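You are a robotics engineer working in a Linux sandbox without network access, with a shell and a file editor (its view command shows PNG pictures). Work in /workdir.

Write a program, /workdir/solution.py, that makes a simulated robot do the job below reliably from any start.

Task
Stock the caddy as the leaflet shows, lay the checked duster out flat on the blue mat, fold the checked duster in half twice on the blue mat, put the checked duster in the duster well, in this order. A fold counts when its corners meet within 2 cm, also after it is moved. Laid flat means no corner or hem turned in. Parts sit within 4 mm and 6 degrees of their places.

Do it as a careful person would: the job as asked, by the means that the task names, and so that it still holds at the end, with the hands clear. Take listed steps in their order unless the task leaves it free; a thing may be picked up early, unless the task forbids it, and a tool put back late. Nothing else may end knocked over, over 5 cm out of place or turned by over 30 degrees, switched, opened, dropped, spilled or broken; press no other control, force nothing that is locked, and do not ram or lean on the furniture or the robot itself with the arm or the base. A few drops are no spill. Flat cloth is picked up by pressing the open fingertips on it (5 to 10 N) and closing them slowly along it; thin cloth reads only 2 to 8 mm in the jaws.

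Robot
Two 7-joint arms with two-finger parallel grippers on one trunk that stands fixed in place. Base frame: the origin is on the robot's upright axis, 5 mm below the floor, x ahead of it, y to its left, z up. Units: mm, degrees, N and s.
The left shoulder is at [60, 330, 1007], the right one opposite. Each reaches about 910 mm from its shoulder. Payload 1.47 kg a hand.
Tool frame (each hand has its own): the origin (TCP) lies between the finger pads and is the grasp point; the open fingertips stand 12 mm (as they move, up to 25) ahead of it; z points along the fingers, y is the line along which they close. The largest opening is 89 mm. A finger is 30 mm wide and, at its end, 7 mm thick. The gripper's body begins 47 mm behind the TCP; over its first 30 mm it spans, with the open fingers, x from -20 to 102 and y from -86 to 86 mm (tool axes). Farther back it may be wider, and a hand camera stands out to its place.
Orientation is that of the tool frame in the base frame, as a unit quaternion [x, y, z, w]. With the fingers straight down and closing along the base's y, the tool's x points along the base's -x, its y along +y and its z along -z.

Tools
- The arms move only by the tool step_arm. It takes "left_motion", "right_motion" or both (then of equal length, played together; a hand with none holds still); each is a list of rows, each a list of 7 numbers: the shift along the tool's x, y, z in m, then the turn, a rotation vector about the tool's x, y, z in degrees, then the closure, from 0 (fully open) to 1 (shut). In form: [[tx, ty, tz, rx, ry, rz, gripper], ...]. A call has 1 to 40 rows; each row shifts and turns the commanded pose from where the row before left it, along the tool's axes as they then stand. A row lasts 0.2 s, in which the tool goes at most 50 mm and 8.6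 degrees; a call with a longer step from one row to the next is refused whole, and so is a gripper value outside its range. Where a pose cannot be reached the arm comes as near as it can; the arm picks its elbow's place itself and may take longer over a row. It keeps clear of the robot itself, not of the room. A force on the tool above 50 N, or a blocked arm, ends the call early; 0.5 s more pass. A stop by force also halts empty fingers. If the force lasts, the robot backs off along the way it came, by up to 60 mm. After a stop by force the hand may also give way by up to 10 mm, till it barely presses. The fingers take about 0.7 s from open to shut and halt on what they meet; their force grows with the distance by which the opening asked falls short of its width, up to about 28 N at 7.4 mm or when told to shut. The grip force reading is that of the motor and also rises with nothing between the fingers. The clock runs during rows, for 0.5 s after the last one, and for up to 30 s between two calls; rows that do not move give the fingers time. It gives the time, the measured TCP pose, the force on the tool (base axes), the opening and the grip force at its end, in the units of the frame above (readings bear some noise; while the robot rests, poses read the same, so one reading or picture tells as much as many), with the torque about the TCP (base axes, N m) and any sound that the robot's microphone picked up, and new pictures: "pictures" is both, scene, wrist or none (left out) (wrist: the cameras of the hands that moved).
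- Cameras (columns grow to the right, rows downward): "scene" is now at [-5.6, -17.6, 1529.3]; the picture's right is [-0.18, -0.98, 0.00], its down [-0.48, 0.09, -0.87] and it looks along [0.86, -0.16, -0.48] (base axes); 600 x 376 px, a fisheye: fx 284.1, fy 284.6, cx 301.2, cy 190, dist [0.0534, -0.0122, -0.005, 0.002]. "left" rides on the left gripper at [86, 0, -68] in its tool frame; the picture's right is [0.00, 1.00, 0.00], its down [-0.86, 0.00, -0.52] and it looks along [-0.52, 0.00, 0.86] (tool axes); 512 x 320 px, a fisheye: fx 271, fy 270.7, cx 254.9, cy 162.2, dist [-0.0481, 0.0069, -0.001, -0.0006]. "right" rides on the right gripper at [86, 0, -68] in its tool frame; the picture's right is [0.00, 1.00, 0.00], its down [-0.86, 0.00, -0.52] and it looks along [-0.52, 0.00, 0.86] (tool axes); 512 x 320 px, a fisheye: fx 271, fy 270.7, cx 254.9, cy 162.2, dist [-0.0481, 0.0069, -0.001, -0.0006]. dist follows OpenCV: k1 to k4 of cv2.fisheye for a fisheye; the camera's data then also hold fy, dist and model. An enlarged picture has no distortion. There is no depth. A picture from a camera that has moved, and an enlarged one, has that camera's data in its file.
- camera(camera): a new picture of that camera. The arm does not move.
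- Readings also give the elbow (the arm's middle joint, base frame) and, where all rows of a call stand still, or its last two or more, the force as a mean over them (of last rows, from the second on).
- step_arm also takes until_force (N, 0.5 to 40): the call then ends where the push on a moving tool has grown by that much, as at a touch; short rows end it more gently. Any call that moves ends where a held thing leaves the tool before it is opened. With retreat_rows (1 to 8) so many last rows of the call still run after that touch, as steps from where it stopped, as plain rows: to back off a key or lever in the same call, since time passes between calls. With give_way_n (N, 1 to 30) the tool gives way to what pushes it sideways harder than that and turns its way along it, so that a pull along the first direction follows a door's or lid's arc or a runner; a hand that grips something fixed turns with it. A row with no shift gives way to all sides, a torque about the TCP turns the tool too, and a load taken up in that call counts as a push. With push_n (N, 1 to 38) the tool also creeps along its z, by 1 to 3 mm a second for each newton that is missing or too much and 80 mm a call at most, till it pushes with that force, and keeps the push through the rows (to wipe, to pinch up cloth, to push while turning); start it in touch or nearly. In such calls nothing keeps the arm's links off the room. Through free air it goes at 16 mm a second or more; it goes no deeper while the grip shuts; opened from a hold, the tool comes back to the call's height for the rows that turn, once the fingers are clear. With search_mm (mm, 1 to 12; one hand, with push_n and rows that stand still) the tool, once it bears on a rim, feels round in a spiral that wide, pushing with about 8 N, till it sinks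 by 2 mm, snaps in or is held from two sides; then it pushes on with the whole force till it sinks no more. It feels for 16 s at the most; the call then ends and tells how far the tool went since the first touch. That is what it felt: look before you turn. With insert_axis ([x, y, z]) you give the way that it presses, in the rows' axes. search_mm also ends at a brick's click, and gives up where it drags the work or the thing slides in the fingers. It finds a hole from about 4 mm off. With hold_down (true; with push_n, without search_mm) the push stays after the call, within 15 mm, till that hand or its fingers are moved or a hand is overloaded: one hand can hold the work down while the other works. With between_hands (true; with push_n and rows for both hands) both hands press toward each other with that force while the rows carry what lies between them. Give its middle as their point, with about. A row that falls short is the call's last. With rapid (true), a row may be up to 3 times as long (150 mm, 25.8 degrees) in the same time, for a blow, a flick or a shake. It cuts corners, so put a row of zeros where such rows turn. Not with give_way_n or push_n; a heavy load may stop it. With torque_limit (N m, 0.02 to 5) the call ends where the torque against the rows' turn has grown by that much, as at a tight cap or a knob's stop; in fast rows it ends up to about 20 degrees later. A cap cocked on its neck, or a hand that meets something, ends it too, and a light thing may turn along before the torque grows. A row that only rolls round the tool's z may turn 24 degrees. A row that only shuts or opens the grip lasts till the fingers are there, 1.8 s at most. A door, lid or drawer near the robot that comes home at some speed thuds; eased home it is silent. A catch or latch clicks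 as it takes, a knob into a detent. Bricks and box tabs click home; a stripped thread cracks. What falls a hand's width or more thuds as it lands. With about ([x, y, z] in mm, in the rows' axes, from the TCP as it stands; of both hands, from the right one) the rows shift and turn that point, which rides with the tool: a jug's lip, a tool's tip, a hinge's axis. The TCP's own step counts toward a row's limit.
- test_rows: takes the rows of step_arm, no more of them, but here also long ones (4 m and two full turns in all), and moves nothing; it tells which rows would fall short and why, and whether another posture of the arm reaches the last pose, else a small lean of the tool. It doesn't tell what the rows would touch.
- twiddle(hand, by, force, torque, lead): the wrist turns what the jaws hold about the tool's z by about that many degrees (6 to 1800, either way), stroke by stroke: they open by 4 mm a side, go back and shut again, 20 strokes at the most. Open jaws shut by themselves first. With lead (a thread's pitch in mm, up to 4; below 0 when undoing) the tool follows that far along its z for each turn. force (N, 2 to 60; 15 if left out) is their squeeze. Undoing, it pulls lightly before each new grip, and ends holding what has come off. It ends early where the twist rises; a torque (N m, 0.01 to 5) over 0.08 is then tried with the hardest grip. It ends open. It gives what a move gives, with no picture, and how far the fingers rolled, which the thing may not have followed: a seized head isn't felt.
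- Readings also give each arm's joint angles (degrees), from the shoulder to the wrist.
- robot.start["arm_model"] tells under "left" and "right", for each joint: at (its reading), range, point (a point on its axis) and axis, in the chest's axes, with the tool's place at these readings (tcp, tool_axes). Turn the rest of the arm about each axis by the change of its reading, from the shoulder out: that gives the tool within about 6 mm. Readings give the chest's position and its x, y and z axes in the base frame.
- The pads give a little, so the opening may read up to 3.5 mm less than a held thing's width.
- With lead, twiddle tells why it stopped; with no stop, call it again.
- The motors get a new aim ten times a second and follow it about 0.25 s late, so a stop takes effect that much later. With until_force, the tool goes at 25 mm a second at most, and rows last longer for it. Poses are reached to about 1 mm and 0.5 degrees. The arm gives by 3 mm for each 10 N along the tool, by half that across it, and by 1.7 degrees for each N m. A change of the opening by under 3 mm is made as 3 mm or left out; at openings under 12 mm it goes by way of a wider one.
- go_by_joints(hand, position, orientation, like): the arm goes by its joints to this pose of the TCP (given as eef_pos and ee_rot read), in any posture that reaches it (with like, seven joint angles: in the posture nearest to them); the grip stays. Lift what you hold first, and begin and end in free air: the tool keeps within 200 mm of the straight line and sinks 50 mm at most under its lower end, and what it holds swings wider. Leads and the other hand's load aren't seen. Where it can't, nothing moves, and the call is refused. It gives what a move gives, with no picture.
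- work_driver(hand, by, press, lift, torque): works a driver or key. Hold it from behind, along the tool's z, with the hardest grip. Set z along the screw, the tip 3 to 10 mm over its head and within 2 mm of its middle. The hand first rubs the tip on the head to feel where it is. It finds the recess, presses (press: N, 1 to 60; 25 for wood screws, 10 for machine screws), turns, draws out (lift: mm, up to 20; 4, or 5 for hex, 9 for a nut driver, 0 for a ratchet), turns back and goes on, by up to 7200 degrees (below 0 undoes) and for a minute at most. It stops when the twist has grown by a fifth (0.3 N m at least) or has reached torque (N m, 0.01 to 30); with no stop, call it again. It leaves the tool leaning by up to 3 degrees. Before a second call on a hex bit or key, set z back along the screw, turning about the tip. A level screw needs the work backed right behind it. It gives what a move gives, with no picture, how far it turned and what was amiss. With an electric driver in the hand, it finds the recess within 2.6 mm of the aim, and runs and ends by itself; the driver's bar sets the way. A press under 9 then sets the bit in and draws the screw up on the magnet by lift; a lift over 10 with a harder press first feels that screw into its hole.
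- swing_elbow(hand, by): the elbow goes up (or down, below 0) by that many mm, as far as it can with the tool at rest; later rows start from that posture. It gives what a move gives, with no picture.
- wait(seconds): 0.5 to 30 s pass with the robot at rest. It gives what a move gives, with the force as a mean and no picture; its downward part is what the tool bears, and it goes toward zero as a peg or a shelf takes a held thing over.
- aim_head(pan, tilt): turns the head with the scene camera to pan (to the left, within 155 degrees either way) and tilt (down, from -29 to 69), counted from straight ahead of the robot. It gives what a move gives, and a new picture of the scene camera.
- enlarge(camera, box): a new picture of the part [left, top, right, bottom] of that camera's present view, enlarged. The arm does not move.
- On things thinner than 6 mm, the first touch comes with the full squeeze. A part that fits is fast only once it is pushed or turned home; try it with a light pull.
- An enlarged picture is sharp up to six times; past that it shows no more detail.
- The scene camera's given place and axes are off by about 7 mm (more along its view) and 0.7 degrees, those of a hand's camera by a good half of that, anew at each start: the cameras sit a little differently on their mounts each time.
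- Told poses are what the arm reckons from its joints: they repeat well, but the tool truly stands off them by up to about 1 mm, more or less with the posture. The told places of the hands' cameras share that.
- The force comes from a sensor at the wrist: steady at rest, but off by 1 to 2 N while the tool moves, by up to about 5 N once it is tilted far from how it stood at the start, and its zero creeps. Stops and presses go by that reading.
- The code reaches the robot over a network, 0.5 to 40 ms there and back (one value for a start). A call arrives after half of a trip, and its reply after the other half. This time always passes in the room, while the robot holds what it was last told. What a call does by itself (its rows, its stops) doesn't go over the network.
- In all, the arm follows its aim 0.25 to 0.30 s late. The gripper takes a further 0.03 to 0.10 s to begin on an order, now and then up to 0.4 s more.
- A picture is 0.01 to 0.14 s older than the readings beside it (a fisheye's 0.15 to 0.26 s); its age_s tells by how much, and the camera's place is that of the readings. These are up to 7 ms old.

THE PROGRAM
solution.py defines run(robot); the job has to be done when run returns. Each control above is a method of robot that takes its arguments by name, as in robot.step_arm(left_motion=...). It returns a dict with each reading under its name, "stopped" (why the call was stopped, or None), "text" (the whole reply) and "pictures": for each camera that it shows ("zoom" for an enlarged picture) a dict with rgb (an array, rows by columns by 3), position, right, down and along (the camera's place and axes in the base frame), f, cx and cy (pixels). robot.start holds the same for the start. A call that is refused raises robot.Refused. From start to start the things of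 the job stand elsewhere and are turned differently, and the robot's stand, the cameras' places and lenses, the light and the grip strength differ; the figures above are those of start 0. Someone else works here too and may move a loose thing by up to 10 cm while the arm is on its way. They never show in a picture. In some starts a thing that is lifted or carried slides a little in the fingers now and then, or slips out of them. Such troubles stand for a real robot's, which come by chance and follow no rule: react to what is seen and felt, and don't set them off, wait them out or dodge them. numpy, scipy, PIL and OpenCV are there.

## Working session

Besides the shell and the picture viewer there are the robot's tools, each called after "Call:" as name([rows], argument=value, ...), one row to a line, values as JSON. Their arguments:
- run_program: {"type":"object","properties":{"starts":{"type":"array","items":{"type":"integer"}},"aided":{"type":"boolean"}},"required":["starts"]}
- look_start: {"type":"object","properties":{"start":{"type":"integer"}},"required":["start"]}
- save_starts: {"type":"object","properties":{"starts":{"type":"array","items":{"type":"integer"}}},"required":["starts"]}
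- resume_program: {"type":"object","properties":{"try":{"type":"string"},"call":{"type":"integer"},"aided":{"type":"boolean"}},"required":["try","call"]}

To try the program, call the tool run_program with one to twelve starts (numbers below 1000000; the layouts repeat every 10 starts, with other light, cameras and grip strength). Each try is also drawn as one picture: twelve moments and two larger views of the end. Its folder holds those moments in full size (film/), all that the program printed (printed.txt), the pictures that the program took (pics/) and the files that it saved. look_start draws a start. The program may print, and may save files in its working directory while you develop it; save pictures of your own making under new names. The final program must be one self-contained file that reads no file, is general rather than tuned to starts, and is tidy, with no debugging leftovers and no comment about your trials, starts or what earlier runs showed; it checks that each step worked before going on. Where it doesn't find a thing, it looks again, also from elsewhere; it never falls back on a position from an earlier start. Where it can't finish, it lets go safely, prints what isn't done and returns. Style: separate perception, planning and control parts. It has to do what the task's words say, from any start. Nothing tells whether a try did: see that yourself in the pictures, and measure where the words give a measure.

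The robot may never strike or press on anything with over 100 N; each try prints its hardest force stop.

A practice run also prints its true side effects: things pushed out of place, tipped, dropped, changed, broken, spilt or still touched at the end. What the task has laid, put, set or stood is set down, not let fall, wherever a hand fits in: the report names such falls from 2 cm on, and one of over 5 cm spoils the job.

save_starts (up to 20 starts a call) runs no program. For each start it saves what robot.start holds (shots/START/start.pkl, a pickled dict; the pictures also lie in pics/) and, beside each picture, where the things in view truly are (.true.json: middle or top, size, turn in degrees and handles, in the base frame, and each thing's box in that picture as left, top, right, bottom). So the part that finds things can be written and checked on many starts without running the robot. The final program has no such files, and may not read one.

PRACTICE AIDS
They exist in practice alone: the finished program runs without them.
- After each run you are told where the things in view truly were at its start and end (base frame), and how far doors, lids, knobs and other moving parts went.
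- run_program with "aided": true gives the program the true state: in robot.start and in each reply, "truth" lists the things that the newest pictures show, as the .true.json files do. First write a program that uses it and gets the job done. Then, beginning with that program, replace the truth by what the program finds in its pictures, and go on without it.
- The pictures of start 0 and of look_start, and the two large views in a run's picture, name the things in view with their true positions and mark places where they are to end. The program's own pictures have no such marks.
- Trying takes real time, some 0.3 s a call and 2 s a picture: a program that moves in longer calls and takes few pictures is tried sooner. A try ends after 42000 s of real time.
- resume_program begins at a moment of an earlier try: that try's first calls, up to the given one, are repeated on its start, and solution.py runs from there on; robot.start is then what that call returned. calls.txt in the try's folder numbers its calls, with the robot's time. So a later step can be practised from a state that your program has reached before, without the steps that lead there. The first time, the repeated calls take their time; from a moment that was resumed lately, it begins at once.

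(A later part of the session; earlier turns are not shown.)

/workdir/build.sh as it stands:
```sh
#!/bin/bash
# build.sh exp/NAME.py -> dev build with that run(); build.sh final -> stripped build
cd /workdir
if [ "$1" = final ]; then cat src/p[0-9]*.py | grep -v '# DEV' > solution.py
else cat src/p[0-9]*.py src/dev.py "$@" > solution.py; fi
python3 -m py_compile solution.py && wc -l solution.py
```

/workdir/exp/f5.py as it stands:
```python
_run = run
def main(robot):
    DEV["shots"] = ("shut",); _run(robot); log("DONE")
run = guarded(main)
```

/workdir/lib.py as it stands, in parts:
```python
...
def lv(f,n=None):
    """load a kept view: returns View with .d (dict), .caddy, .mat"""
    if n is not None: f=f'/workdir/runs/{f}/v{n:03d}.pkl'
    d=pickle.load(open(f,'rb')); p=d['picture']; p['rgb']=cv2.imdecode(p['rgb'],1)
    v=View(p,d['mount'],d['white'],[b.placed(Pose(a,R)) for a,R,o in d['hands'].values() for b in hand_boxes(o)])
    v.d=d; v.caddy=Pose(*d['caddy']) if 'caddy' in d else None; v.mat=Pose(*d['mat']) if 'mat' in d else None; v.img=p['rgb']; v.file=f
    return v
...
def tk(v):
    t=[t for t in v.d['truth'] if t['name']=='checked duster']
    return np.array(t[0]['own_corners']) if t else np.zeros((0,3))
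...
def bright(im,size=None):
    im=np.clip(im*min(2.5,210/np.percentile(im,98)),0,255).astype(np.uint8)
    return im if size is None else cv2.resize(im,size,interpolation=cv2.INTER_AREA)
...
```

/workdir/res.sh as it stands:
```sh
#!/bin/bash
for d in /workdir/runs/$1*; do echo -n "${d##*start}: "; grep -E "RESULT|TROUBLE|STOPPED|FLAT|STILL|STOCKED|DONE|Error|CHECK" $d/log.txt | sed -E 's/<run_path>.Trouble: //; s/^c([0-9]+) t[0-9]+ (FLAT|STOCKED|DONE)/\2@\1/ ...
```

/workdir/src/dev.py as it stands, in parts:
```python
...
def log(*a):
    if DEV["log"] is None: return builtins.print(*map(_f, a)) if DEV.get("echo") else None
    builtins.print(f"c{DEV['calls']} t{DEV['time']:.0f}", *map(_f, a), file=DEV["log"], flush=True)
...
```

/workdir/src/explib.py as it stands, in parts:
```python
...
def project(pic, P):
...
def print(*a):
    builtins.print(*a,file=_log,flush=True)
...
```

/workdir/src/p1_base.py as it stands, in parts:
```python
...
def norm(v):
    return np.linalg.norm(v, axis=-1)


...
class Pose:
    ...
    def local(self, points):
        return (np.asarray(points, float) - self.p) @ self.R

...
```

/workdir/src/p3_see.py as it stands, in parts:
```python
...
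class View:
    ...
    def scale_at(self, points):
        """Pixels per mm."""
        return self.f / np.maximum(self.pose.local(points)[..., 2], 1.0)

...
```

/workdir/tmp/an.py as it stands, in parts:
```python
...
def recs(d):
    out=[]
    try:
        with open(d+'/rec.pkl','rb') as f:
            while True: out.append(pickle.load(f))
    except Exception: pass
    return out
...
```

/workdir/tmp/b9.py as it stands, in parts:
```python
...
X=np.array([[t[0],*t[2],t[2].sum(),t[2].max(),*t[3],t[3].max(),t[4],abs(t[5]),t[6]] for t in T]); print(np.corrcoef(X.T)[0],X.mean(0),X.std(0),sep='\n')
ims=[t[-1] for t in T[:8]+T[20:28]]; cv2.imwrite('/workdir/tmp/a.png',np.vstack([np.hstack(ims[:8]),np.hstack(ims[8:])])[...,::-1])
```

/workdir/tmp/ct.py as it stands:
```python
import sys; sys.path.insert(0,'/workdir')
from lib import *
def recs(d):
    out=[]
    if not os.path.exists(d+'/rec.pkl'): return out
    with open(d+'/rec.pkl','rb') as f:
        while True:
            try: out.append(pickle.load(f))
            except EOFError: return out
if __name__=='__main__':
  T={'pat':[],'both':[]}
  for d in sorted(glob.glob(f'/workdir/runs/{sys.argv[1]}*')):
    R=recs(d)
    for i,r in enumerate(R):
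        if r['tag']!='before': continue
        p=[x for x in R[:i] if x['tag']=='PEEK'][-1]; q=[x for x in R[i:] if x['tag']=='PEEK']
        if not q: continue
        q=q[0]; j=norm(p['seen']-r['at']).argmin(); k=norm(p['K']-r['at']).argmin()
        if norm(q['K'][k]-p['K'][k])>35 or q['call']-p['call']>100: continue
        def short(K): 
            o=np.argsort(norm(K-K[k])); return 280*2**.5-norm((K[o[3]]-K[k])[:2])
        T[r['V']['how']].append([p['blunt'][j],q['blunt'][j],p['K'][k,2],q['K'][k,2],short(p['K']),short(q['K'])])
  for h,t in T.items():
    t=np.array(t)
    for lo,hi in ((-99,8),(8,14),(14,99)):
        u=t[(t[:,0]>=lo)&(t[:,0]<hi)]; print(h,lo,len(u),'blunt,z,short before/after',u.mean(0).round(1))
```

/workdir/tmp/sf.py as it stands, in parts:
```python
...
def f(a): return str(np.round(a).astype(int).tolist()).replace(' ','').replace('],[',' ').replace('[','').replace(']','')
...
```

```bash
cd /workdir; cat > tmp/sm3.py <<'E'
import sys; sys.path.insert(0,'/workdir/tmp')
from sf import *
T=[]
for d in sorted(sum((glob.glob(f'/workdir/runs/{a}_*') for a in ('104','109','120','122')),[])):
    if not os.path.exists(d+'/rec.pkl'): continue
    L=open(d+'/log.txt').read().split('\n'); ev=[(int(l.split()[0][1:]),l.split()[2]) for l in L if l.startswith('c') and len(l.split())>2 and l.split()[2] in('width','peek')]
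    first={c for (c0,a),(c,b) in zip(ev,ev[1:]) if a=='width' and b=='peek'}; second={c for (c0,a),(c,b) in zip(ev,ev[1:]) if c0 in first and b=='peek'}
    R=[r for r in recs(d) if r['tag']=='PEEK']
    for a,b in zip(R,R[1:]):
        if a['call'] in first and b['call'] in second:
            o=[norm(a['K'][:,:2]-a['seen'][k][:2]).argmin() for k in range(4)]
            for k in (1,2): T.append((a['blunt'][k],b['blunt'][k],*[norm((x['K'][o[k]]-x['K'][o[(k+2)%4]])[:2]) for x in (a,b)],a['K'][o[k],2],b['K'][o[k],2]))
T=np.array(T)
for lo,hi in ((-9,3),(3,8),(8,12),(12,16),(16,40)): s=(T[:,0]>=lo)&(T[:,0]<hi); print(lo,hi,s.sum(),T[s].mean(0).round(1),T[s].std(0).round(1))
E
python3 tmp/sm3.py
```

```text
-9 3 16 [  0.7  -0.3 398.4 403.1   4.9   3.1] [1.5 2.8 8.4 7.8 4.4 2.5]
3 8 17 [  5.1   2.5 398.2 402.3   5.2   3.2] [1.5 1.8 8.5 4.9 4.1 3. ]
8 12 25 [ 10.3   6.  389.7 398.5   9.    7.2] [ 1.2  3.5 11.9  8.9  5.7  5. ]
12 16 39 [ 14.    9.  385.9 396.9  11.   10. ] [ 1.3  4.4 10.1  6.9  3.6  4.6]
16 40 85 [ 21.3  11.8 378.3 392.9  14.9  12.3] [ 3.9  5.  11.3  9.7  5.3  5.3]
```

```bash
cd /workdir && ./build.sh final && awk 'length>120' solution.py; python3 -m pyflakes solution.py 2>/dev/null | head; cp -r src src_133; ./build.sh exp/f5.py
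```

```text
2756 solution.py
2908 solution.py
```

Call:
run_program(starts=[220,221,222,223,224,225,226,227,228,229], aided=true)

```text
start 220: the simulator could not run this start; take another

start 221: the simulator could not run this start; take another

start 222: the simulator could not run this start; take another

start 223: the simulator could not run this start; take another

start 224: the simulator could not run this start; take another

start 225: the simulator could not run this start; take another

start 226: the simulator could not run this start; take another

start 227: the simulator could not run this start; take another

start 228: the simulator could not run this start; take another

start 229: the simulator could not run this start; take another
```

```bash
cd /workdir; ls runs | tail -4; ls -la runs/133* 2>/dev/null | head; df -h /workdir /tmp | cat; free -m; du -sh runs; ps aux --sort=-%mem | head -4 | cut -c1-160
```

```text
133_start226
133_start227
133_start228
133_start229
runs/133_start220:
total 9608
drwxr-xr-x   4 agent agent   4096 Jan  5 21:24 .
drwxr-xr-x 310 agent agent  12288 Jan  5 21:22 ..
drwxr-xr-x   2 agent agent   4096 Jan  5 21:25 .link
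-rw-r--r--   1 agent agent   2079 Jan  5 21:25 log.txt
drwxr-xr-x   2 agent agent   4096 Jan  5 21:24 pics
-rw-r--r--   1 agent agent      0 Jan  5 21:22 printed.txt
-rw-r--r--   1 agent agent 150916 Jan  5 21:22 solution.py
-rw-r--r--   1 agent agent  32772 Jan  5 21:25 states.pkl
Filesystem      Size  Used Avail Use% Mounted on
/dev/vda        252G   11G   71G  13% /
/dev/vda        252G   11G   71G  13% /
               total        used        free      shared  buff/cache   available
Mem:            3983         369        3325          13         547        3614
Swap:              0           0           0
8.8G	runs
USER       PID %CPU %MEM    VSZ   RSS TTY      STAT START   TIME COMMAND
root         1  1.1  0.3  65804 13380 ?        S<Ll 20:19   0:46 /process_api --firecracker-init --addr 0.0.0.0:2024 --max-ws-buffer-size 32768 --block-local-co
agent     6273  0.0  0.1   5748  4748 ?        Ss   20:28   0:00 bash /dev/fd/3
```

```bash
cd /workdir && for d in runs/133*; do echo "$d $(ls $d | wc -l) $(tail -1 $d/log.txt 2>/dev/null | cut -c1-150) | $(cat $d/printed.txt 2>/dev/null | cut -c1-100)"; done
```

```text
runs/133_start220 30 c63 t123    at [-0.  -0.1  0.4] 0.20 [0.4 0.1 0.3] | 
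runs/133_start221 24 c49 t113    lowered [ 0.6 -0.5 20.7] [1.  0.5 1.7] True | 
runs/133_start222 32 c65 t124 pick left 58.00 [ 0.   0.  -6.1] [ 1.5 -0.3  0.1] [ 1.7 -0.  -0. ] [-28.  214.5  42.5] | 
runs/133_start223 31 c68 t135    hold 26 0.99 [ 0.2  0.4 -0.7] 0.49 true [-0.7 -1.  -0.6] yaw -0.1 tilt 0/1 seen 1.5 | 
runs/133_start224 29 c56 t120    lowered [0.7 0.1 0.1] [-0.5  0.5  2.4] False | 
runs/133_start225 24 c54 t122    held 58.10 20.10 [-0.1  0.3 -1.2] | 
runs/133_start226 32 c69 t138    lowered [0.3 0.1 0.8] [ 0.3 -0.2  0.8] True | 
runs/133_start227 28 c60 t128    felt [ 0.3  0.9 -2.7] [-1.3 -3.6  6.8] head pan, tilt: [8.0, 48.0] | 
runs/133_start228 32 c64 t126 inspect 27 yellow carton 0.75 [-0.3  0.4 -1.1] yaw 68.5 tilt 90/90 | 
runs/133_start229 32 c61 t124 pick left 58.00 [ 4.8  0.  -6.1] [-85.    0.8  -5.7] [4.4 6.  0.5] [ 24.  214.5  42.5] | 
```

```bash
cd /workdir && rm -rf runs/133_*/v*.pkl
```

```text
(no output)
```

Call:
run_program(starts=[230,231,232,233,234,235,236,237,238,239], aided=true)

```text
start 230: the program ran to its end; ended at 2318 s after 1127 calls; force stops 0; side effects: none; picture: runs/134_start230/film.png
truly, at the start (base frame, mm): chalk carton middle [568.0, 447.0, 799.0], turned -89.0 degrees; chalk carton middle [570.0, 359.0, 799.0], turned -89.0 degrees; chalk carton middle [572.0, 271.0, 799.0], turned -89.0 degrees; chalk carton middle [574.0, 183.0, 799.0], turned -89.0 degrees; board rubber middle [586.0, -2.0, 774.0], turned 9.0 degrees; chalk holder middle [730.0, 17.0, 808.0], turned -89.0 degrees; checked duster middle [722.0, -270.0, 763.0], its own corners [[716.0, -217.0, 746.0], [643.0, -245.0, 762.0], [757.0, -409.0, 746.0], [777.0, -230.0, 748.0]], 25% lying open; blue mat top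 [723.0, -257.0, 745.0], turned -89.0 degrees; duster well top [747.0, 172.0, 761.0], turned -89.0 degrees
truly, at the end (base frame, mm): chalk carton middle [768.0, 388.0, 804.0], turned -89.0 degrees; chalk carton middle [663.0, 385.0, 804.0], turned -89.0 degrees; chalk carton middle [820.0, 388.0, 804.0], turned -89.0 degrees; chalk carton middle [716.0, 386.0, 804.0], turned -89.0 degrees; board rubber middle [789.0, 311.0, 779.0], turned 91.0 degrees; chalk holder middle [677.0, 308.0, 815.0], turned -60.0 degrees; checked duster middle [751.0, 171.0, 768.0], its own corners [[820.0, 241.0, 770.0], [822.0, 237.0, 770.0], [824.0, 234.0, 773.0], [820.0, 236.0, 774.0]], 25% lying open; blue mat top [723.0, -257.0, 745.0], turned -89.0 degrees; duster well top [748.0, 173.0, 761.0], turned -89.0 degrees

start 231: the program ran to its end; ended at 1038 s after 519 calls; force stops 0; side effects: none; picture: runs/134_start231/film.png
truly, at the start (base frame, mm): chalk carton middle [597.0, 462.0, 785.0], turned -95.0 degrees; chalk carton middle [589.0, 375.0, 785.0], turned -95.0 degrees; chalk carton middle [581.0, 287.0, 785.0], turned -95.0 degrees; chalk carton middle [573.0, 200.0, 785.0], turned -95.0 degrees; board rubber middle [565.0, 11.0, 761.0], turned 162.0 degrees; chalk holder middle [710.0, 16.0, 795.0], turned -95.0 degrees; checked duster middle [660.0, -279.0, 747.0], its own corners [[650.0, -219.0, 733.0], [578.0, -249.0, 738.0], [689.0, -395.0, 733.0], [711.0, -234.0, 734.0]], 30% lying open; blue mat top [672.0, -255.0, 732.0], turned -95.0 degrees; duster well top [744.0, 169.0, 748.0], turned -95.0 degrees; caddy kit board middle [703.0, 244.0, 749.0], turned -95.0 degrees
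truly, at the end (base frame, mm): chalk carton middle [787.0, 380.0, 790.0], turned -95.0 degrees; chalk carton middle [684.0, 389.0, 790.0], turned -95.0 degrees; chalk carton middle [840.0, 376.0, 790.0], turned -95.0 degrees; chalk carton middle [736.0, 385.0, 790.0], turned -95.0 degrees; board rubber middle [801.0, 301.0, 766.0], turned -95.0 degrees; chalk holder middle [689.0, 311.0, 802.0], turned -80.0 degrees; checked duster middle [748.0, 166.0, 751.0], its own corners [[834.0, 205.0, 749.0], [823.0, 218.0, 759.0], [827.0, 220.0, 750.0], [828.0, 213.0, 751.0]], 26% lying open; blue mat top [672.0, -255.0, 732.0], turned -95.0 degrees; duster well top [744.0, 169.0, 748.0], turned -95.0 degrees

start 232: the program ran to its end; ended at 1275 s after 622 calls; force stops 0; side effects: none; picture: runs/134_start232/film.png
truly, at the start (base frame, mm): chalk carton middle [508.0, 498.0, 799.0], turned -104.0 degrees; chalk carton middle [542.0, 382.0, 799.0], turned -88.0 degrees; chalk carton middle [544.0, 294.0, 799.0], turned -88.0 degrees; chalk carton middle [547.0, 206.0, 799.0], turned -88.0 degrees; board rubber middle [548.0, -2.0, 773.0], turned -35.0 degrees; chalk holder middle [704.0, 40.0, 809.0], turned -88.0 degrees; checked duster middle [769.0, -246.0, 761.0], its own corners [[739.0, -202.0, 747.0], [676.0, -229.0, 758.0], [813.0, -377.0, 747.0], [809.0, -207.0, 748.0]], 30% lying open; blue mat top [699.0, -234.0, 746.0], turned -88.0 degrees; duster well top [720.0, 196.0, 762.0], turned -88.0 degrees; caddy kit board middle [670.0, 265.0, 763.0], turned -88.0 degrees; blackboard caddy middle [718.0, 267.0, 774.0], turned -88.0 degrees
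truly, at the end (base frame, mm): chalk carton middle [739.0, 411.0, 804.0], turned -88.0 degrees; chalk carton middle [635.0, 407.0, 804.0], turned -88.0 degrees; chalk carton middle [791.0, 412.0, 804.0], turned -88.0 degrees; chalk carton middle [686.0, 408.0, 804.0], turned -89.0 degrees; board rubber middle [761.0, 333.0, 780.0], turned 92.0 degrees; chalk holder middle [649.0, 331.0, 816.0], turned -58.0 degrees; checked duster middle [729.0, 195.0, 770.0], its own corners [[785.0, 265.0, 765.0], [787.0, 266.0, 772.0], [797.0, 260.0, 776.0], [787.0, 265.0, 768.0]], 25% lying open; blue mat top [699.0, -234.0, 746.0], turned -88.0 degrees; duster well top [720.0, 196.0, 762.0], turned -88.0 degrees

start 233: the program ran to its end; ended at 2987 s after 1463 calls; force stops 0; side effects: none; picture: runs/134_start233/film.png
truly, at the start (base frame, mm): chalk carton middle [529.0, 475.0, 798.0], turned -88.0 degrees; chalk carton middle [532.0, 387.0, 798.0], turned -88.0 degrees; chalk carton middle [534.0, 299.0, 798.0], turned -88.0 degrees; chalk carton middle [537.0, 211.0, 798.0], turned -88.0 degrees; board rubber middle [542.0, 24.0, 774.0], turned 115.0 degrees; chalk holder middle [695.0, 46.0, 808.0], turned -88.0 degrees; checked duster middle [754.0, -223.0, 763.0], its own corners [[735.0, -167.0, 745.0], [668.0, -229.0, 761.0], [812.0, -297.0, 745.0], [815.0, -184.0, 745.0]], 24% lying open; blue mat top [691.0, -228.0, 745.0], turned -88.0 degrees; duster well top [711.0, 202.0, 761.0], turned -88.0 degrees; caddy kit board middle [660.0, 271.0, 762.0], turned -88.0 degrees; blackboard caddy middle [708.0, 273.0, 773.0], turned -88.0 degrees
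truly, at the end (base frame, mm): chalk carton middle [727.0, 416.0, 803.0], turned -89.0 degrees; chalk carton middle [623.0, 412.0, 803.0], turned -89.0 degrees; chalk carton middle [778.0, 418.0, 803.0], turned 92.0 degrees; chalk carton middle [675.0, 415.0, 803.0], turned -88.0 degrees; board rubber middle [751.0, 340.0, 779.0], turned 92.0 degrees; chalk holder middle [638.0, 336.0, 815.0], turned -58.0 degrees; checked duster middle [719.0, 202.0, 769.0], its own corners [[770.0, 279.0, 761.0], [779.0, 269.0, 769.0], [776.0, 266.0, 761.0], [777.0, 283.0, 778.0]], 26% lying open; blue mat top [691.0, -228.0, 745.0], turned -88.0 degrees; duster well top [710.0, 202.0, 761.0], turned -88.0 degrees

start 234: the program ran to its end; ended at 1713 s after 825 calls; force stops 0; side effects: none; picture: runs/134_start234/film.png
truly, at the start (base frame, mm): chalk carton middle [520.0, 564.0, 801.0], turned 79.0 degrees; chalk carton middle [561.0, 451.0, 801.0], turned -90.0 degrees; chalk carton middle [553.0, 174.0, 801.0], turned 165.0 degrees; chalk carton middle [562.0, 275.0, 801.0], turned -90.0 degrees; board rubber middle [626.0, 75.0, 776.0], turned 177.0 degrees; chalk holder middle [716.0, 105.0, 810.0], turned -90.0 degrees; checked duster middle [763.0, -196.0, 764.0], its own corners [[747.0, -144.0, 748.0], [671.0, -176.0, 763.0], [808.0, -312.0, 748.0], [799.0, -149.0, 753.0]], 29% lying open; blue mat top [705.0, -169.0, 747.0], turned -90.0 degrees; duster well top [735.0, 260.0, 763.0], turned -90.0 degrees; caddy kit board middle [687.0, 331.0, 765.0], turned -90.0 degrees
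truly, at the end (base frame, mm): chalk carton middle [759.0, 475.0, 806.0], turned 91.0 degrees; chalk carton middle [654.0, 475.0, 806.0], turned -90.0 degrees; chalk carton middle [810.0, 475.0, 806.0], turned -90.0 degrees; chalk carton middle [707.0, 475.0, 806.0], turned -90.0 degrees; board rubber middle [780.0, 398.0, 781.0], turned -89.0 degrees; chalk holder middle [667.0, 397.0, 817.0], turned -78.0 degrees; checked duster middle [738.0, 260.0, 769.0], its own corners [[812.0, 323.0, 764.0], [809.0, 320.0, 766.0], [808.0, 332.0, 770.0], [807.0, 327.0, 775.0]], 26% lying open; blue mat top [705.0, -169.0, 747.0], turned -90.0 degrees; duster well top [735.0, 260.0, 763.0], turned -90.0 degrees

start 235: the program ran to its end; ended at 1076 s after 520 calls; force stops 0; side effects: none; picture: runs/134_start235/film.png
truly, at the start (base frame, mm): chalk carton middle [503.0, 570.0, 793.0], turned -85.0 degrees; chalk carton middle [510.0, 482.0, 793.0], turned -85.0 degrees; chalk carton middle [518.0, 395.0, 793.0], turned -85.0 degrees; chalk carton middle [525.0, 307.0, 793.0], turned -85.0 degrees; board rubber middle [534.0, 188.0, 768.0], turned 5.0 degrees; chalk holder middle [691.0, 150.0, 802.0], turned -85.0 degrees; checked duster middle [763.0, -131.0, 754.0], its own corners [[708.0, -100.0, 740.0], [682.0, -174.0, 755.0], [863.0, -171.0, 740.0], [773.0, -61.0, 740.0]], 29% lying open; blue mat top [700.0, -124.0, 739.0], turned -85.0 degrees; duster well top [698.0, 306.0, 755.0], turned -85.0 degrees; caddy kit board middle [645.0, 373.0, 757.0], turned -85.0 degrees; blackboard caddy middle [693.0, 377.0, 768.0], turned -85.0 degrees
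truly, at the end (base frame, mm): chalk carton middle [706.0, 522.0, 798.0], turned -85.0 degrees; chalk carton middle [602.0, 513.0, 798.0], turned -86.0 degrees; chalk carton middle [757.0, 525.0, 798.0], turned -85.0 degrees; chalk carton middle [654.0, 517.0, 798.0], turned -86.0 degrees; board rubber middle [732.0, 446.0, 773.0], turned 95.0 degrees; chalk holder middle [620.0, 437.0, 809.0], turned -5.0 degrees; checked duster middle [704.0, 311.0, 760.0], its own corners [[772.0, 377.0, 756.0], [768.0, 382.0, 761.0], [766.0, 384.0, 761.0], [766.0, 380.0, 756.0]], 25% lying open; blue mat top [700.0, -124.0, 739.0], turned -85.0 degrees; duster well top [698.0, 306.0, 755.0], turned -85.0 degrees; blackboard caddy middle [693.0, 377.0, 768.0], turned -85.0 degrees; caddy kit board middle [645.0, 373.0, 757.0], turned -85.0 degrees

start 236: the program ran to its end; ended at 943 s after 475 calls; force stops 0; side effects: none; picture: runs/134_start236/film.png
truly, at the start (base frame, mm): chalk carton middle [547.0, 401.0, 787.0], turned -88.0 degrees; chalk carton middle [550.0, 313.0, 787.0], turned -88.0 degrees; chalk carton middle [553.0, 225.0, 787.0], turned -88.0 degrees; chalk carton middle [556.0, 137.0, 787.0], turned -88.0 degrees; board rubber middle [547.0, 33.0, 762.0], turned -35.0 degrees; chalk holder middle [715.0, -28.0, 796.0], turned -88.0 degrees; checked duster middle [699.0, -289.0, 749.0], its own corners [[682.0, -230.0, 734.0], [615.0, -273.0, 743.0], [727.0, -416.0, 734.0], [758.0, -246.0, 736.0]], 30% lying open; blue mat top [711.0, -302.0, 733.0], turned -88.0 degrees; duster well top [730.0, 128.0, 749.0], turned -88.0 degrees; caddy kit board middle [679.0, 197.0, 751.0], turned -88.0 degrees; blackboard caddy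 middle [727.0, 199.0, 762.0], turned -88.0 degrees
truly, at the end (base frame, mm): chalk carton middle [746.0, 343.0, 792.0], turned -88.0 degrees; chalk carton middle [643.0, 338.0, 792.0], turned -88.0 degrees; chalk carton middle [798.0, 345.0, 792.0], turned -88.0 degrees; chalk carton middle [694.0, 341.0, 792.0], turned -88.0 degrees; board rubber middle [770.0, 267.0, 767.0], turned -88.0 degrees; chalk holder middle [657.0, 262.0, 803.0], turned -75.0 degrees; checked duster middle [746.0, 125.0, 756.0], its own corners [[803.0, 196.0, 750.0], [814.0, 192.0, 758.0], [804.0, 201.0, 755.0], [799.0, 202.0, 757.0]], 27% lying open; blue mat top [711.0, -302.0, 733.0], turned -88.0 degrees; duster well top [730.0, 128.0, 749.0], turned -88.0 degrees

start 237: the program ran to its end; ended at 1129 s after 538 calls; force stops 0; side effects: none; picture: runs/134_start237/film.png
truly, at the start (base frame, mm): chalk carton middle [525.0, 593.0, 785.0], turned -86.0 degrees; chalk carton middle [531.0, 505.0, 785.0], turned -86.0 degrees; chalk carton middle [538.0, 418.0, 785.0], turned -86.0 degrees; chalk carton middle [557.0, 206.0, 785.0], turned 16.0 degrees; board rubber middle [623.0, 126.0, 758.0], turned 132.0 degrees; chalk holder middle [710.0, 172.0, 795.0], turned -86.0 degrees; checked duster middle [705.0, -111.0, 749.0], its own corners [[679.0, -59.0, 733.0], [618.0, -80.0, 740.0], [744.0, -180.0, 733.0], [738.0, -51.0, 739.0]], 26% lying open; blue mat top [719.0, -102.0, 732.0], turned -86.0 degrees; duster well top [719.0, 328.0, 748.0], turned -86.0 degrees; caddy kit board middle [665.0, 395.0, 749.0], turned -86.0 degrees
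truly, at the end (base frame, mm): chalk carton middle [727.0, 544.0, 790.0], turned -86.0 degrees; chalk carton middle [623.0, 536.0, 790.0], turned -85.0 degrees; chalk carton middle [779.0, 548.0, 790.0], turned -86.0 degrees; chalk carton middle [675.0, 540.0, 790.0], turned 94.0 degrees; board rubber middle [753.0, 469.0, 766.0], turned 95.0 degrees; chalk holder middle [640.0, 460.0, 802.0], turned -54.0 degrees; checked duster middle [729.0, 323.0, 754.0], its own corners [[790.0, 396.0, 752.0], [790.0, 398.0, 749.0], [782.0, 396.0, 749.0], [790.0, 397.0, 753.0]], 26% lying open; blue mat top [719.0, -102.0, 732.0], turned -86.0 degrees; duster well top [719.0, 328.0, 748.0], turned -86.0 degrees; blackboard caddy middle [713.0, 399.0, 760.0], turned -86.0 degrees; caddy kit board middle [665.0, 395.0, 749.0], turned -86.0 degrees

start 238: the program ran to its end; ended at 1527 s after 720 calls; force stops 0; side effects: none; picture: runs/134_start238/film.png
truly, at the start (base frame, mm): chalk carton middle [549.0, 411.0, 797.0], turned -90.0 degrees; chalk carton middle [549.0, 323.0, 797.0], turned -90.0 degrees; chalk carton middle [548.0, 235.0, 797.0], turned -90.0 degrees; chalk carton middle [617.0, -106.0, 756.0], turned -18.0 degrees; board rubber middle [535.0, 66.0, 773.0], turned -162.0 degrees; chalk holder middle [699.0, -24.0, 807.0], turned -90.0 degrees; checked duster middle [716.0, -341.0, 760.0], its own corners [[682.0, -305.0, 744.0], [632.0, -352.0, 758.0], [804.0, -436.0, 744.0], [738.0, -284.0, 747.0]], 26% lying open; blue mat top [684.0, -298.0, 744.0], turned -90.0 degrees; duster well top [720.0, 131.0, 760.0], turned -90.0 degrees; caddy kit board middle [673.0, 202.0, 761.0], turned -90.0 degrees; blackboard caddy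 middle [721.0, 202.0, 772.0], turned -90.0 degrees
truly, at the end (base frame, mm): chalk carton middle [746.0, 346.0, 802.0], turned -91.0 degrees; chalk carton middle [642.0, 345.0, 802.0], turned -90.0 degrees; chalk carton middle [798.0, 345.0, 802.0], turned -90.0 degrees; chalk carton middle [693.0, 345.0, 802.0], turned -90.0 degrees; board rubber middle [766.0, 268.0, 778.0], turned 89.0 degrees; chalk holder middle [653.0, 269.0, 814.0], turned -60.0 degrees; checked duster middle [728.0, 131.0, 765.0], its own corners [[791.0, 199.0, 776.0], [783.0, 190.0, 760.0], [788.0, 195.0, 782.0], [791.0, 199.0, 778.0]], 25% lying open; blue mat top [684.0, -298.0, 744.0], turned -90.0 degrees; duster well top [720.0, 131.0, 760.0], turned -90.0 degrees

start 239: the program ran to its end; ended at 929 s after 453 calls; force stops 0; side effects: none; picture: runs/134_start239/film.png
truly, at the start (base frame, mm): chalk carton middle [485.0, 726.0, 747.0], turned 35.0 degrees; chalk carton middle [528.0, 544.0, 789.0], turned -86.0 degrees; chalk carton middle [535.0, 456.0, 789.0], turned -86.0 degrees; chalk carton middle [541.0, 368.0, 789.0], turned -86.0 degrees; board rubber middle [581.0, 165.0, 762.0], turned 116.0 degrees; chalk holder middle [707.0, 210.0, 798.0], turned -86.0 degrees; checked duster middle [790.0, -103.0, 752.0], its own corners [[773.0, -45.0, 736.0], [697.0, -81.0, 742.0], [850.0, -187.0, 736.0], [838.0, -42.0, 736.0]], 30% lying open; blue mat top [714.0, -64.0, 735.0], turned -86.0 degrees; duster well top [715.0, 366.0, 751.0], turned -86.0 degrees; caddy kit board middle [662.0, 434.0, 753.0], turned -86.0 degrees; blackboard caddy middle [710.0, 437.0, 764.0], turned -86.0 degrees
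truly, at the end (base frame, mm): chalk carton middle [723.0, 582.0, 794.0], turned 94.0 degrees; chalk carton middle [620.0, 575.0, 794.0], turned -86.0 degrees; chalk carton middle [776.0, 586.0, 794.0], turned -86.0 degrees; chalk carton middle [671.0, 578.0, 794.0], turned -86.0 degrees; board rubber middle [750.0, 507.0, 769.0], turned 94.0 degrees; chalk holder middle [637.0, 498.0, 805.0], turned -59.0 degrees; checked duster middle [716.0, 366.0, 755.0], its own corners [[791.0, 424.0, 752.0], [780.0, 433.0, 759.0], [785.0, 432.0, 757.0], [786.0, 429.0, 757.0]], 25% lying open; blue mat top [714.0, -64.0, 735.0], turned -86.0 degrees; duster well top [715.0, 367.0, 751.0], turned -86.0 degrees; caddy kit board middle [662.0, 434.0, 753.0], turned -86.0 degrees; blackboard caddy middle [710.0, 437.0, 764.0], turned -86.0 degrees
```

```bash
cd /workdir; ./res.sh 134; python3 tmp/b2.py 134 | head -8; python3 tmp/b3.py 134 | grep -vE "^(ef|creep|relf)"
```

```text
230: c60 STOP (left hand): it sank and bears again, or is hel STOCKED@152 FLAT@335 F1=4 T=5 F2=9 c444 CHECK setback 15 6 3 c444 !! the duster's corners do not meet c460 ! the hands cannot get there FLAT@966 F1=6 T=6 F2=11 c1075 CHECK setback 8 2 1 c1083 CHECK 0.10 P=11 WELL=9 c1124 CHECK well 11 DONE@1127 
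231: STOCKED@125 FLAT@349 F1=8 T=5 F2=14 c466 CHECK setback 10 4 4 c474 CHECK 0.00 P=13 WELL=20 c515 CHECK well 15 DONE@519 
232: c34 STOP (left hand): the held thing left the tool; the  c34 ! a move was stopped in row 7 (left hand): the held  c115 ! something is in the fingers' way STOCKED@153 c261 ! the duster could not be pinched c271 ! the hands cannot get there c286 ! the hands cannot get there FLAT@461 F1=6 T=5 F2=14 c570 CHECK setback 10 1 0 c578 CHECK 0.00 P=15 WELL=17 c619 CHECK well 15 DONE@622 
233: c34 STOP (left hand): the held thing left the tool; the  c34 ! a move was stopped in row 8 (left hand): the held  c151 STOP (left hand): the held thing left the tool; the c151 ! a move was stopped in row 5 (left hand): the held c163 STOP (left hand): the held thing left the tool; the c163 ! a move was stopped in row 5 (left hand): the held STOCKED@202 c217 ! the hands cannot get there c349 ! the hands cannot get there FLAT@712 F1=23 T=23 F2=27 c829 CHECK setback 19 5 1 c829 !! the duster's corners do not meet c845 ! the hands cannot get there FLAT@1301 F1=17 T=16 F2=24 c1410 CHECK setback 6 2 -2 c1418 CHECK 0.50 P=27 WELL=24 c1460 CHECK well 10 DONE@1463 
234: STOCKED@127 c200 ! the hands cannot get there c355 STOP (left hand): the held thing left the tool; the c355 ! a move was stopped in row 15 (left hand): the hel c436 STOP (left hand): the held thing left the tool; the c436 ! a move was stopped in row 13 (left hand): the hel c481 STOP (left hand): the held thing left the tool; the FLAT@652 F1=11 T=11 F2=13 c772 CHECK setback 10 3 1 c780 CHECK 0.10 P=15 WELL=13 c821 CHECK well 11 DONE@825 
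235: STOCKED@124 FLAT@356 F1=5 T=6 F2=16 c465 CHECK setback 11 4 2 c473 CHECK 0.60 P=11 WELL=10 c517 CHECK well 10 DONE@520 
236: STOCKED@119 c185 STOP (left hand): the arm was blocked (arm near the c185 ! a move was stopped in row 13 (left hand): the arm c190 ! the left hand fell short of its aim FLAT@311 F1=14 T=13 F2=12 c422 CHECK setback 7 7 -5 c430 CHECK 0.20 P=13 WELL=18 c472 CHECK well 14 DONE@475 
237: STOCKED@128 FLAT@368 F1=10 T=10 F2=9 c486 CHECK setback 10 1 3 c494 CHECK -0.20 P=8 WELL=9 c535 CHECK well 11 DONE@538 
238: STOCKED@160 c266 STOP (left hand): the held thing left the tool; the FLAT@550 F1=17 T=17 F2=10 c668 CHECK setback 8 5 1 c676 CHECK 0.30 P=9 WELL=23 c717 CHECK well 9 DONE@720 
239: STOCKED@148 FLAT@282 F1=18 T=16 F2=14 c399 CHECK setback 8 7 -1 c407 CHECK 0.30 P=15 WELL=16 c450 CHECK well 10 DONE@453 
134_231 mi z 8,12,2,8 |F1 -7,3,0 1,3,2 |F2 3,-6,2 0,-4,4 0,6,4 -3,4,10 14 |W 7,-8,2 0,-1,4 -2,6,3 -5,4,12 20
134_233 mi z 14,9,1,1 |F1 -9,-3,-2 5,14,18 |F2 6,4,4 -2,1,6 0,8,5 -4,-12,23 27
134_233 LT z 1,1,1,10 |F1 0,2,15 9,-3,14 |F2 -1,1,1 -3,4,11 4,-13,2 -1,7,14 24 |W -8,0,1 -5,3,9 5,-5,1 9,2,18 24
134_238 mi z 3,2,9,15 |F1 3,2,17 6,-3,0 |F2 -3,-1,2 2,-1,7 2,1,11 -1,1,12 10 |W -5,-6,2 3,3,18 3,3,20 0,-1,24 23
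new LT 5 F1 -2,4,6 4,0,3 sd 3,4,5 5,3,6
   F2 15.4 1,-2,3 -1,1,6 1,-2,8 -2,3,11 sd 2,4,3 3,3,3 4,7,3 1,3,2
   W 15.6 -2,-1,3 -2,2,7 1,0,8 3,-1,11 sd 4,3,3 3,4,3 4,4,5 3,3,4
new mi 5 F1 -3,-1,6 4,-1,3 sd 9,4,7 3,4,3
134_233 err -3,-14 eh -6,5 ef 1,10 ep 0,10 res 2,-7 place -6,7 creep 1,0 rel 4,-3 relf 2,1 w 274 267 bl 10,5,6,9
134_236 err 2,-11 eh -2,-1 ef 0,1 ep -1,1 res 4,-4 place -8,2 creep 0,0 rel 6,-8 relf 2,0 w 276 270 bl 6,-2,17,6
err [[-0.1, -0.6, 3.8], [1.3, -2.2, 5.3]] [[7.8, 3.6, 6.0], [3.7, 5.8, 5.8]]
eh [[1.1, -3.1, -3.7], [2.0, 1.7, -6.2]] [[4.3, 2.9, 8.5], [3.8, 2.4, 5.9]]
ep [[2.0, 0.8, 10.3], [2.7, 0.5, 8.3]] [[4.6, 2.3, 6.6], [2.7, 3.6, 5.6]]
res [[2.8, 4.0, 0.0], [4.2, -5.3, 0.0]] [[3.4, 5.2, 0.0], [3.3, 3.9, 0.0]]
place [[-9.5, -8.9, 32.2], [-4.5, 4.9, 31.3]] [[5.7, 3.5, 3.0], [5.2, 2.1, 1.8]]
rel [[12.1, 6.8, -21.2], [6.8, -3.1, -19.8]] [[5.1, 5.5, 5.9], [3.3, 2.1, 4.1]]
12 [(np.float64(279.64065776717956), np.float64(4.762967234037947)), (np.float64(278.8574088654582), np.float64(7.003250733959171))]
```

```bash
cd /workdir && for r in 231 236 238 232; do tail -8 runs/134_start$r/log.txt | grep -E "shut|down|WELL" | cut -c1-170; done; grep -B4 -A6 "was blocked" runs/134_start236/log.txt | cut -c1-330 | head -14; ls runs/134_start238/v*.pkl | tail -5
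```

```text
c505 t1011    shut [122] [[-214,152,25],[-223,149,27],[-226,150,25],[-219,150,24]] open 0.24 top 28 [[-223.9  119.5    4.8] [-101.8 -346.3  343.9]] [4.50 88.80] [[-0.6 -1
c508 t1019    down 123 [[63,478,62],[61,490,58],[62,492,59],[62,485,58]] open 0.21 top 61
c515 t1031 RESULT WELL 20.00 [[119,472,18],[106,484,28],[110,486,19],[112,480,20]] open 0.26 top 31
c462 t918    shut [114] [[-228,156,20],[-223,165,27],[-233,160,26],[-229,164,29]] open 0.26 top 37 [[-224.4  131.1    6.2] [-181.7 -281.7  344.3]] [4.50 88.80] [[-1.1 -2.
c465 t927    down 115 [[70,495,53],[70,492,66],[68,503,58],[67,501,62]] open 0.21 top 71
c472 t937 RESULT WELL 18.00 [[110,493,18],[121,489,26],[111,498,23],[106,500,25]] open 0.27 top 44
c707 t1503    shut [156] [[-227,152,25],[-214,137,15],[-227,151,28],[-229,153,28]] open 0.24 top 29 [[-224.   121.5    5.7] [-144.9 -292.5  331.6]] [4.30 88.90] [[-2.7 -1
c710 t1512    down 157 [[69,495,62],[69,482,44],[66,497,62],[67,500,63]] open 0.21 top 65
c717 t1522 RESULT WELL 23.00 [[104,498,34],[96,489,18],[101,494,40],[104,498,36]] open 0.25 top 44
c609 t1251    shut [142] [[-225,132,17],[-224,144,29],[-220,146,29],[-227,136,21]] open 0.24 top 29 [[-224.1  112.1    5.9] [-170.  -350.8  329.8]] [4.50 88.50] [[-0.4  0
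c612 t1259    down 143 [[65,494,51],[62,495,65],[64,491,67],[64,498,55]] open 0.21 top 69
c619 t1270 RESULT WELL 17.00 [[98,497,19],[100,498,26],[110,492,30],[100,497,22]] open 0.25 top 44
c184 t389    pair [[[-169.  183.] 0.78] [[-157.  -18.] 0.71]] 4.16 -0.04
c184 t389    pair [[[-157.  -18.] 0.71] [[132.  53.] 0.40]] 3.67 0.22
c184 t389    pair [[[-169.  183.] 0.78] [[131. 165.] 0.22]] 3.50 0.16
c184 t389    pair [[[-157.  -18.] 0.71] [[92. 25.] 0.36]] 2.89 0.17
c185 t394    STOPPED: stopped in row 13 (left hand): the arm was blocked (arm near the other arm); the commanded pose is now the measured one [[-4.  -1.6 -2.2] [-1.7  1.8 -2.6]]
c185 t394 TROUBLE <run_path>.Trouble: a move was stopped in row 13 (left hand): the arm was blocked (arm near the other arm); the commanded pose is now the measured one
c188 t400    restore left [ 38.  22. -58.  81.  19.  88. -20.] [-11.  14.   5.  81.  -1.  85.  -6.] None
c189 t400 LOOK 49 share 0.71 [293 186 294 217] rag 15 | [[17,117,3],[-176,36,15],[-176,188,7],[109,205,10]] open 0.65 top 39
c189 t400    pair [[[-169.  183.] 0.78] [[118. 200.] 0.63]] 4.56 0.25
c189 t400    pair [[[-169.  183.] 0.78] [[-157.  -18.] 0.71]] 4.15 -0.04
c189 t400    pair [[[-157.  -18.] 0.71] [[131.  53.] 0.40]] 3.70 0.22
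c189 t400    pair [[[-169.  183.] 0.78] [[132. 165.] 0.21]] 3.51 0.16
runs/134_start238/v155.pkl
runs/134_start238/v156.pkl
runs/134_start238/v157.pkl
runs/134_start238/v158.pkl
runs/134_start238/v159.pkl
```

```bash
cd /workdir && cat > tmp/w1.py <<'E'
import sys; sys.path.insert(0,'/workdir')
from lib import *
ims=[]
for run,n in (('134_start238',156),('134_start238',157),('134_start238',158),('134_start238',159),('134_start233',None),('134_start233',-1),('134_start231',None),('134_start231',-1)):
    if n is None or n<0: n=len(glob.glob(f'/workdir/runs/{run}/v*.pkl'))-(n is None)
    v=lv(run,n); K=tk(v); c=K.mean(0); u=v.project(c); h=70*v.scale_at(c); s=130/h; M=np.array([[s,0,130-u[0]*s],[0,s,130-u[1]*s]])
    im=bright(cv2.warpAffine(v.img,M,(260,260))).copy()
    for q in v.project(K)@M[:,:2].T+M[:,2]: cv2.circle(im,tuple(q.astype(int).tolist()),2,(0,255,0),-1)
    cv2.putText(im,f"{run[-3:]}:{n} {v.d['name']}",(2,12),0,.45,(255,255,255),1); ims.append(im)
cv2.imwrite('/workdir/tmp/a.png',np.vstack([np.hstack(ims[:4]),np.hstack(ims[4:])])[...,::-1])
E
python3 tmp/w1.py; python3 - <<'E'
import sys; sys.path.insert(0,'/workdir/tmp'); sys.argv=['','109,120,122,134']
from b5 import *
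for b in ('109','120','122','134'):
    R=[r for r in rows if r['run'].startswith(b) and 'WELL' in r]
    P=np.array([r['PROBED']['K'][r['L']] for r in R]); W=np.array([r['WELL']['K'][r['L']] for r in R])-[0,0,16]
    print(b,'zP',P[:,:,2].mean(0).round(1),'zW',W[:,:,2].mean(0).round(1),'dz top',f((W-P)[:,3,2]),'top',f([r['WELL']['top']-16 for r in R]))
E
```

```text
109 zP [ 3.   5.6  8.6 11.5] zW [ 3.2  6.4 10.3 15.1] dz top 3,5,0,4,0,5,2,5,3,7,5 top 24,25,31,25,27,24,22,18,25,25,18
120 zP [2.9 4.7 5.4 6. ] zW [2.8 5.9 7.  7.6] dz top 4,1,2,3,-1,1,-1,1,2,5,1 top 26,18,20,26,28,22,23,17,21,22,22
122 zP [2.4 4.  4.3 6.5] zW [2.8 4.5 5.6 9. ] dz top 1,2,5,0,4,2,3,1,0,7 top 23,25,23,21,21,26,19,23,16,23
134 zP [2.4 4.1 5.1 7. ] zW [ 2.4  6.8  8.1 11.8] dz top 4,3,5,4,8,4,3,2,13,2 top 26,16,28,26,22,23,29,24,29,16
```

View /workdir/tmp/a.png

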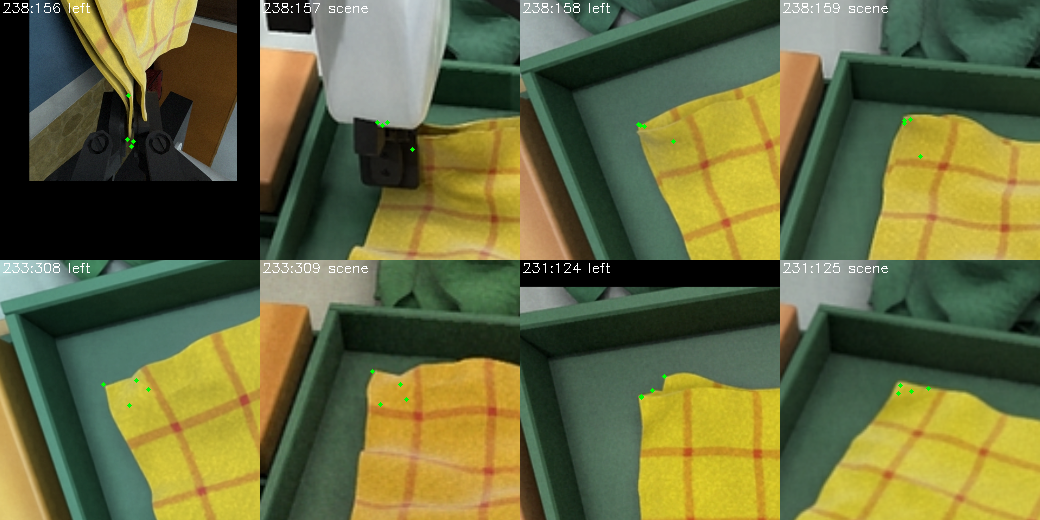

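```bash
cd /workdir && cat > tmp/w2.py <<'E'
import sys; sys.path.insert(0,'/workdir/tmp'); sys.argv=['','104,109,120,122,134']
from b5 import *
T=[]
for r in rows:
    if 'WELL' not in r: continue
    W=r['WELL']; P=r['PROBED']['K'][r['L']]; K0=W['F']['K0'][r['L']]; v=lv(r['d']+f"/v{W['n']-2:03d}.pkl"); S=v.mat.local(tk(v))[r['L']]; KW=W['K'][r['L']]
    sp=lambda K:norm(K[:,None]-K).max(); rel=lambda K:K[0]-K[1:].mean(0)
    T.append((K0[0,2],f"{r['run'][-3:]} over {-205-K0[0,0]:.0f} least {-205-K0[:,0].max():.0f} z0 {K0[0,2]:.0f}/{K0[1,2]:.0f} relP {f(rel(P))} shut {f(rel(S))} | P{sp(P):.0f} K0 {sp(K0):.0f} S{sp(S):.0f} W{sp(KW):.0f}",sp(P),sp(K0),sp(S),sp(KW),-205-K0[0,0],-205-K0[:,0].max()))
T.sort()
for t in T[:14]: print(t[1])
for t in T[14:]:
    if t[5]-t[2]>3.5: print('..',t[1])
X=np.array([(t[0],)+t[2:] for t in T]); print(X.mean(0),X.std(0),np.sort(X[:,-1])[:10])
E
python3 tmp/w2.py
```

```text
139 over 17 least 17 z0 -17/-5 relP -3,1,-8 shut 0,-5,-5 | P14 K0 22 S15 W15
238 over 14 least 14 z0 -14/-6 relP 0,-3,-7 shut 14,-15,-12 | P9 K0 17 S25 W23
111 over 19 least 15 z0 -14/-14 relP -3,-6,-1 shut -1,-9,-7 | P18 K0 17 S23 W19
110 over 17 least 16 z0 -14/-6 relP -3,1,-6 shut -2,-1,-4 | P14 K0 19 S16 W16
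202 over 12 least 12 z0 -14/-8 relP 8,-9,-7 shut 11,-10,-10 | P16 K0 17 S21 W16
235 over 20 least 20 z0 -13/-11 relP 2,2,-2 shut 4,-1,-3 | P11 K0 10 S13 W10
233 over 14 least 14 z0 -12/-3 relP 3,4,-7 shut 7,-6,-5 | P27 K0 22 S25 W24
118 over 19 least 19 z0 -11/-8 relP -2,-6,-6 shut -2,-8,-7 | P16 K0 23 S16 W17
214 over 4 least 4 z0 -10/-4 relP 12,-14,-2 shut 15,-15,-13 | P21 K0 21 S29 W22
206 over 7 least 7 z0 -10/-4 relP 0,5,-2 shut 5,1,-1 | P22 K0 23 S24 W18
113 over 15 least 11 z0 -10/6 relP -4,8,-13 shut -3,3,0 | P28 K0 33 S15 W30
201 over 13 least 13 z0 -10/-11 relP 4,-9,-1 shut 4,-10,-9 | P13 K0 16 S19 W14
134 over 22 least 20 z0 -10/-9 relP -2,-6,-3 shut -1,-7,-7 | P13 K0 16 S15 W11
117 over 15 least 15 z0 -9/-5 relP 0,-1,-2 shut 0,-3,-5 | P12 K0 12 S16 W10
.. 236 over 23 least 20 z0 -6/-0 relP -1,-7,-4 shut 1,-7,-7 | P13 K0 13 S13 W18
.. 192 over 21 least 18 z0 -5/-5 relP 1,2,0 shut 2,0,-3 | P11 K0 12 S12 W17
.. 208 over 14 least 14 z0 -5/-2 relP 5,7,0 shut 4,3,0 | P12 K0 11 S10 W17
.. 231 over 10 least 10 z0 -2/-4 relP 8,5,-3 shut 8,2,0 | P13 K0 16 S12 W20
.. 211 over 11 least 11 z0 -1/-9 relP 12,6,1 shut 13,3,1 | P18 K0 17 S18 W24
.. 135 over 25 least 18 z0 0/3 relP -1,2,-2 shut 0,1,-2 | P12 K0 11 S13 W16
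.. 141 over 19 least 19 z0 5/6 relP 5,3,-6 shut 5,0,-3 | P13 K0 14 S11 W19
[-5.84 15.05 16.04 16.2  15.7  17.21 14.71] [4.85 5.49 5.55 5.72 5.67 4.72 3.72] [ 4.17  7.41  9.35  9.83 10.21 10.22 10.63 10.7  10.8  10.91]
```

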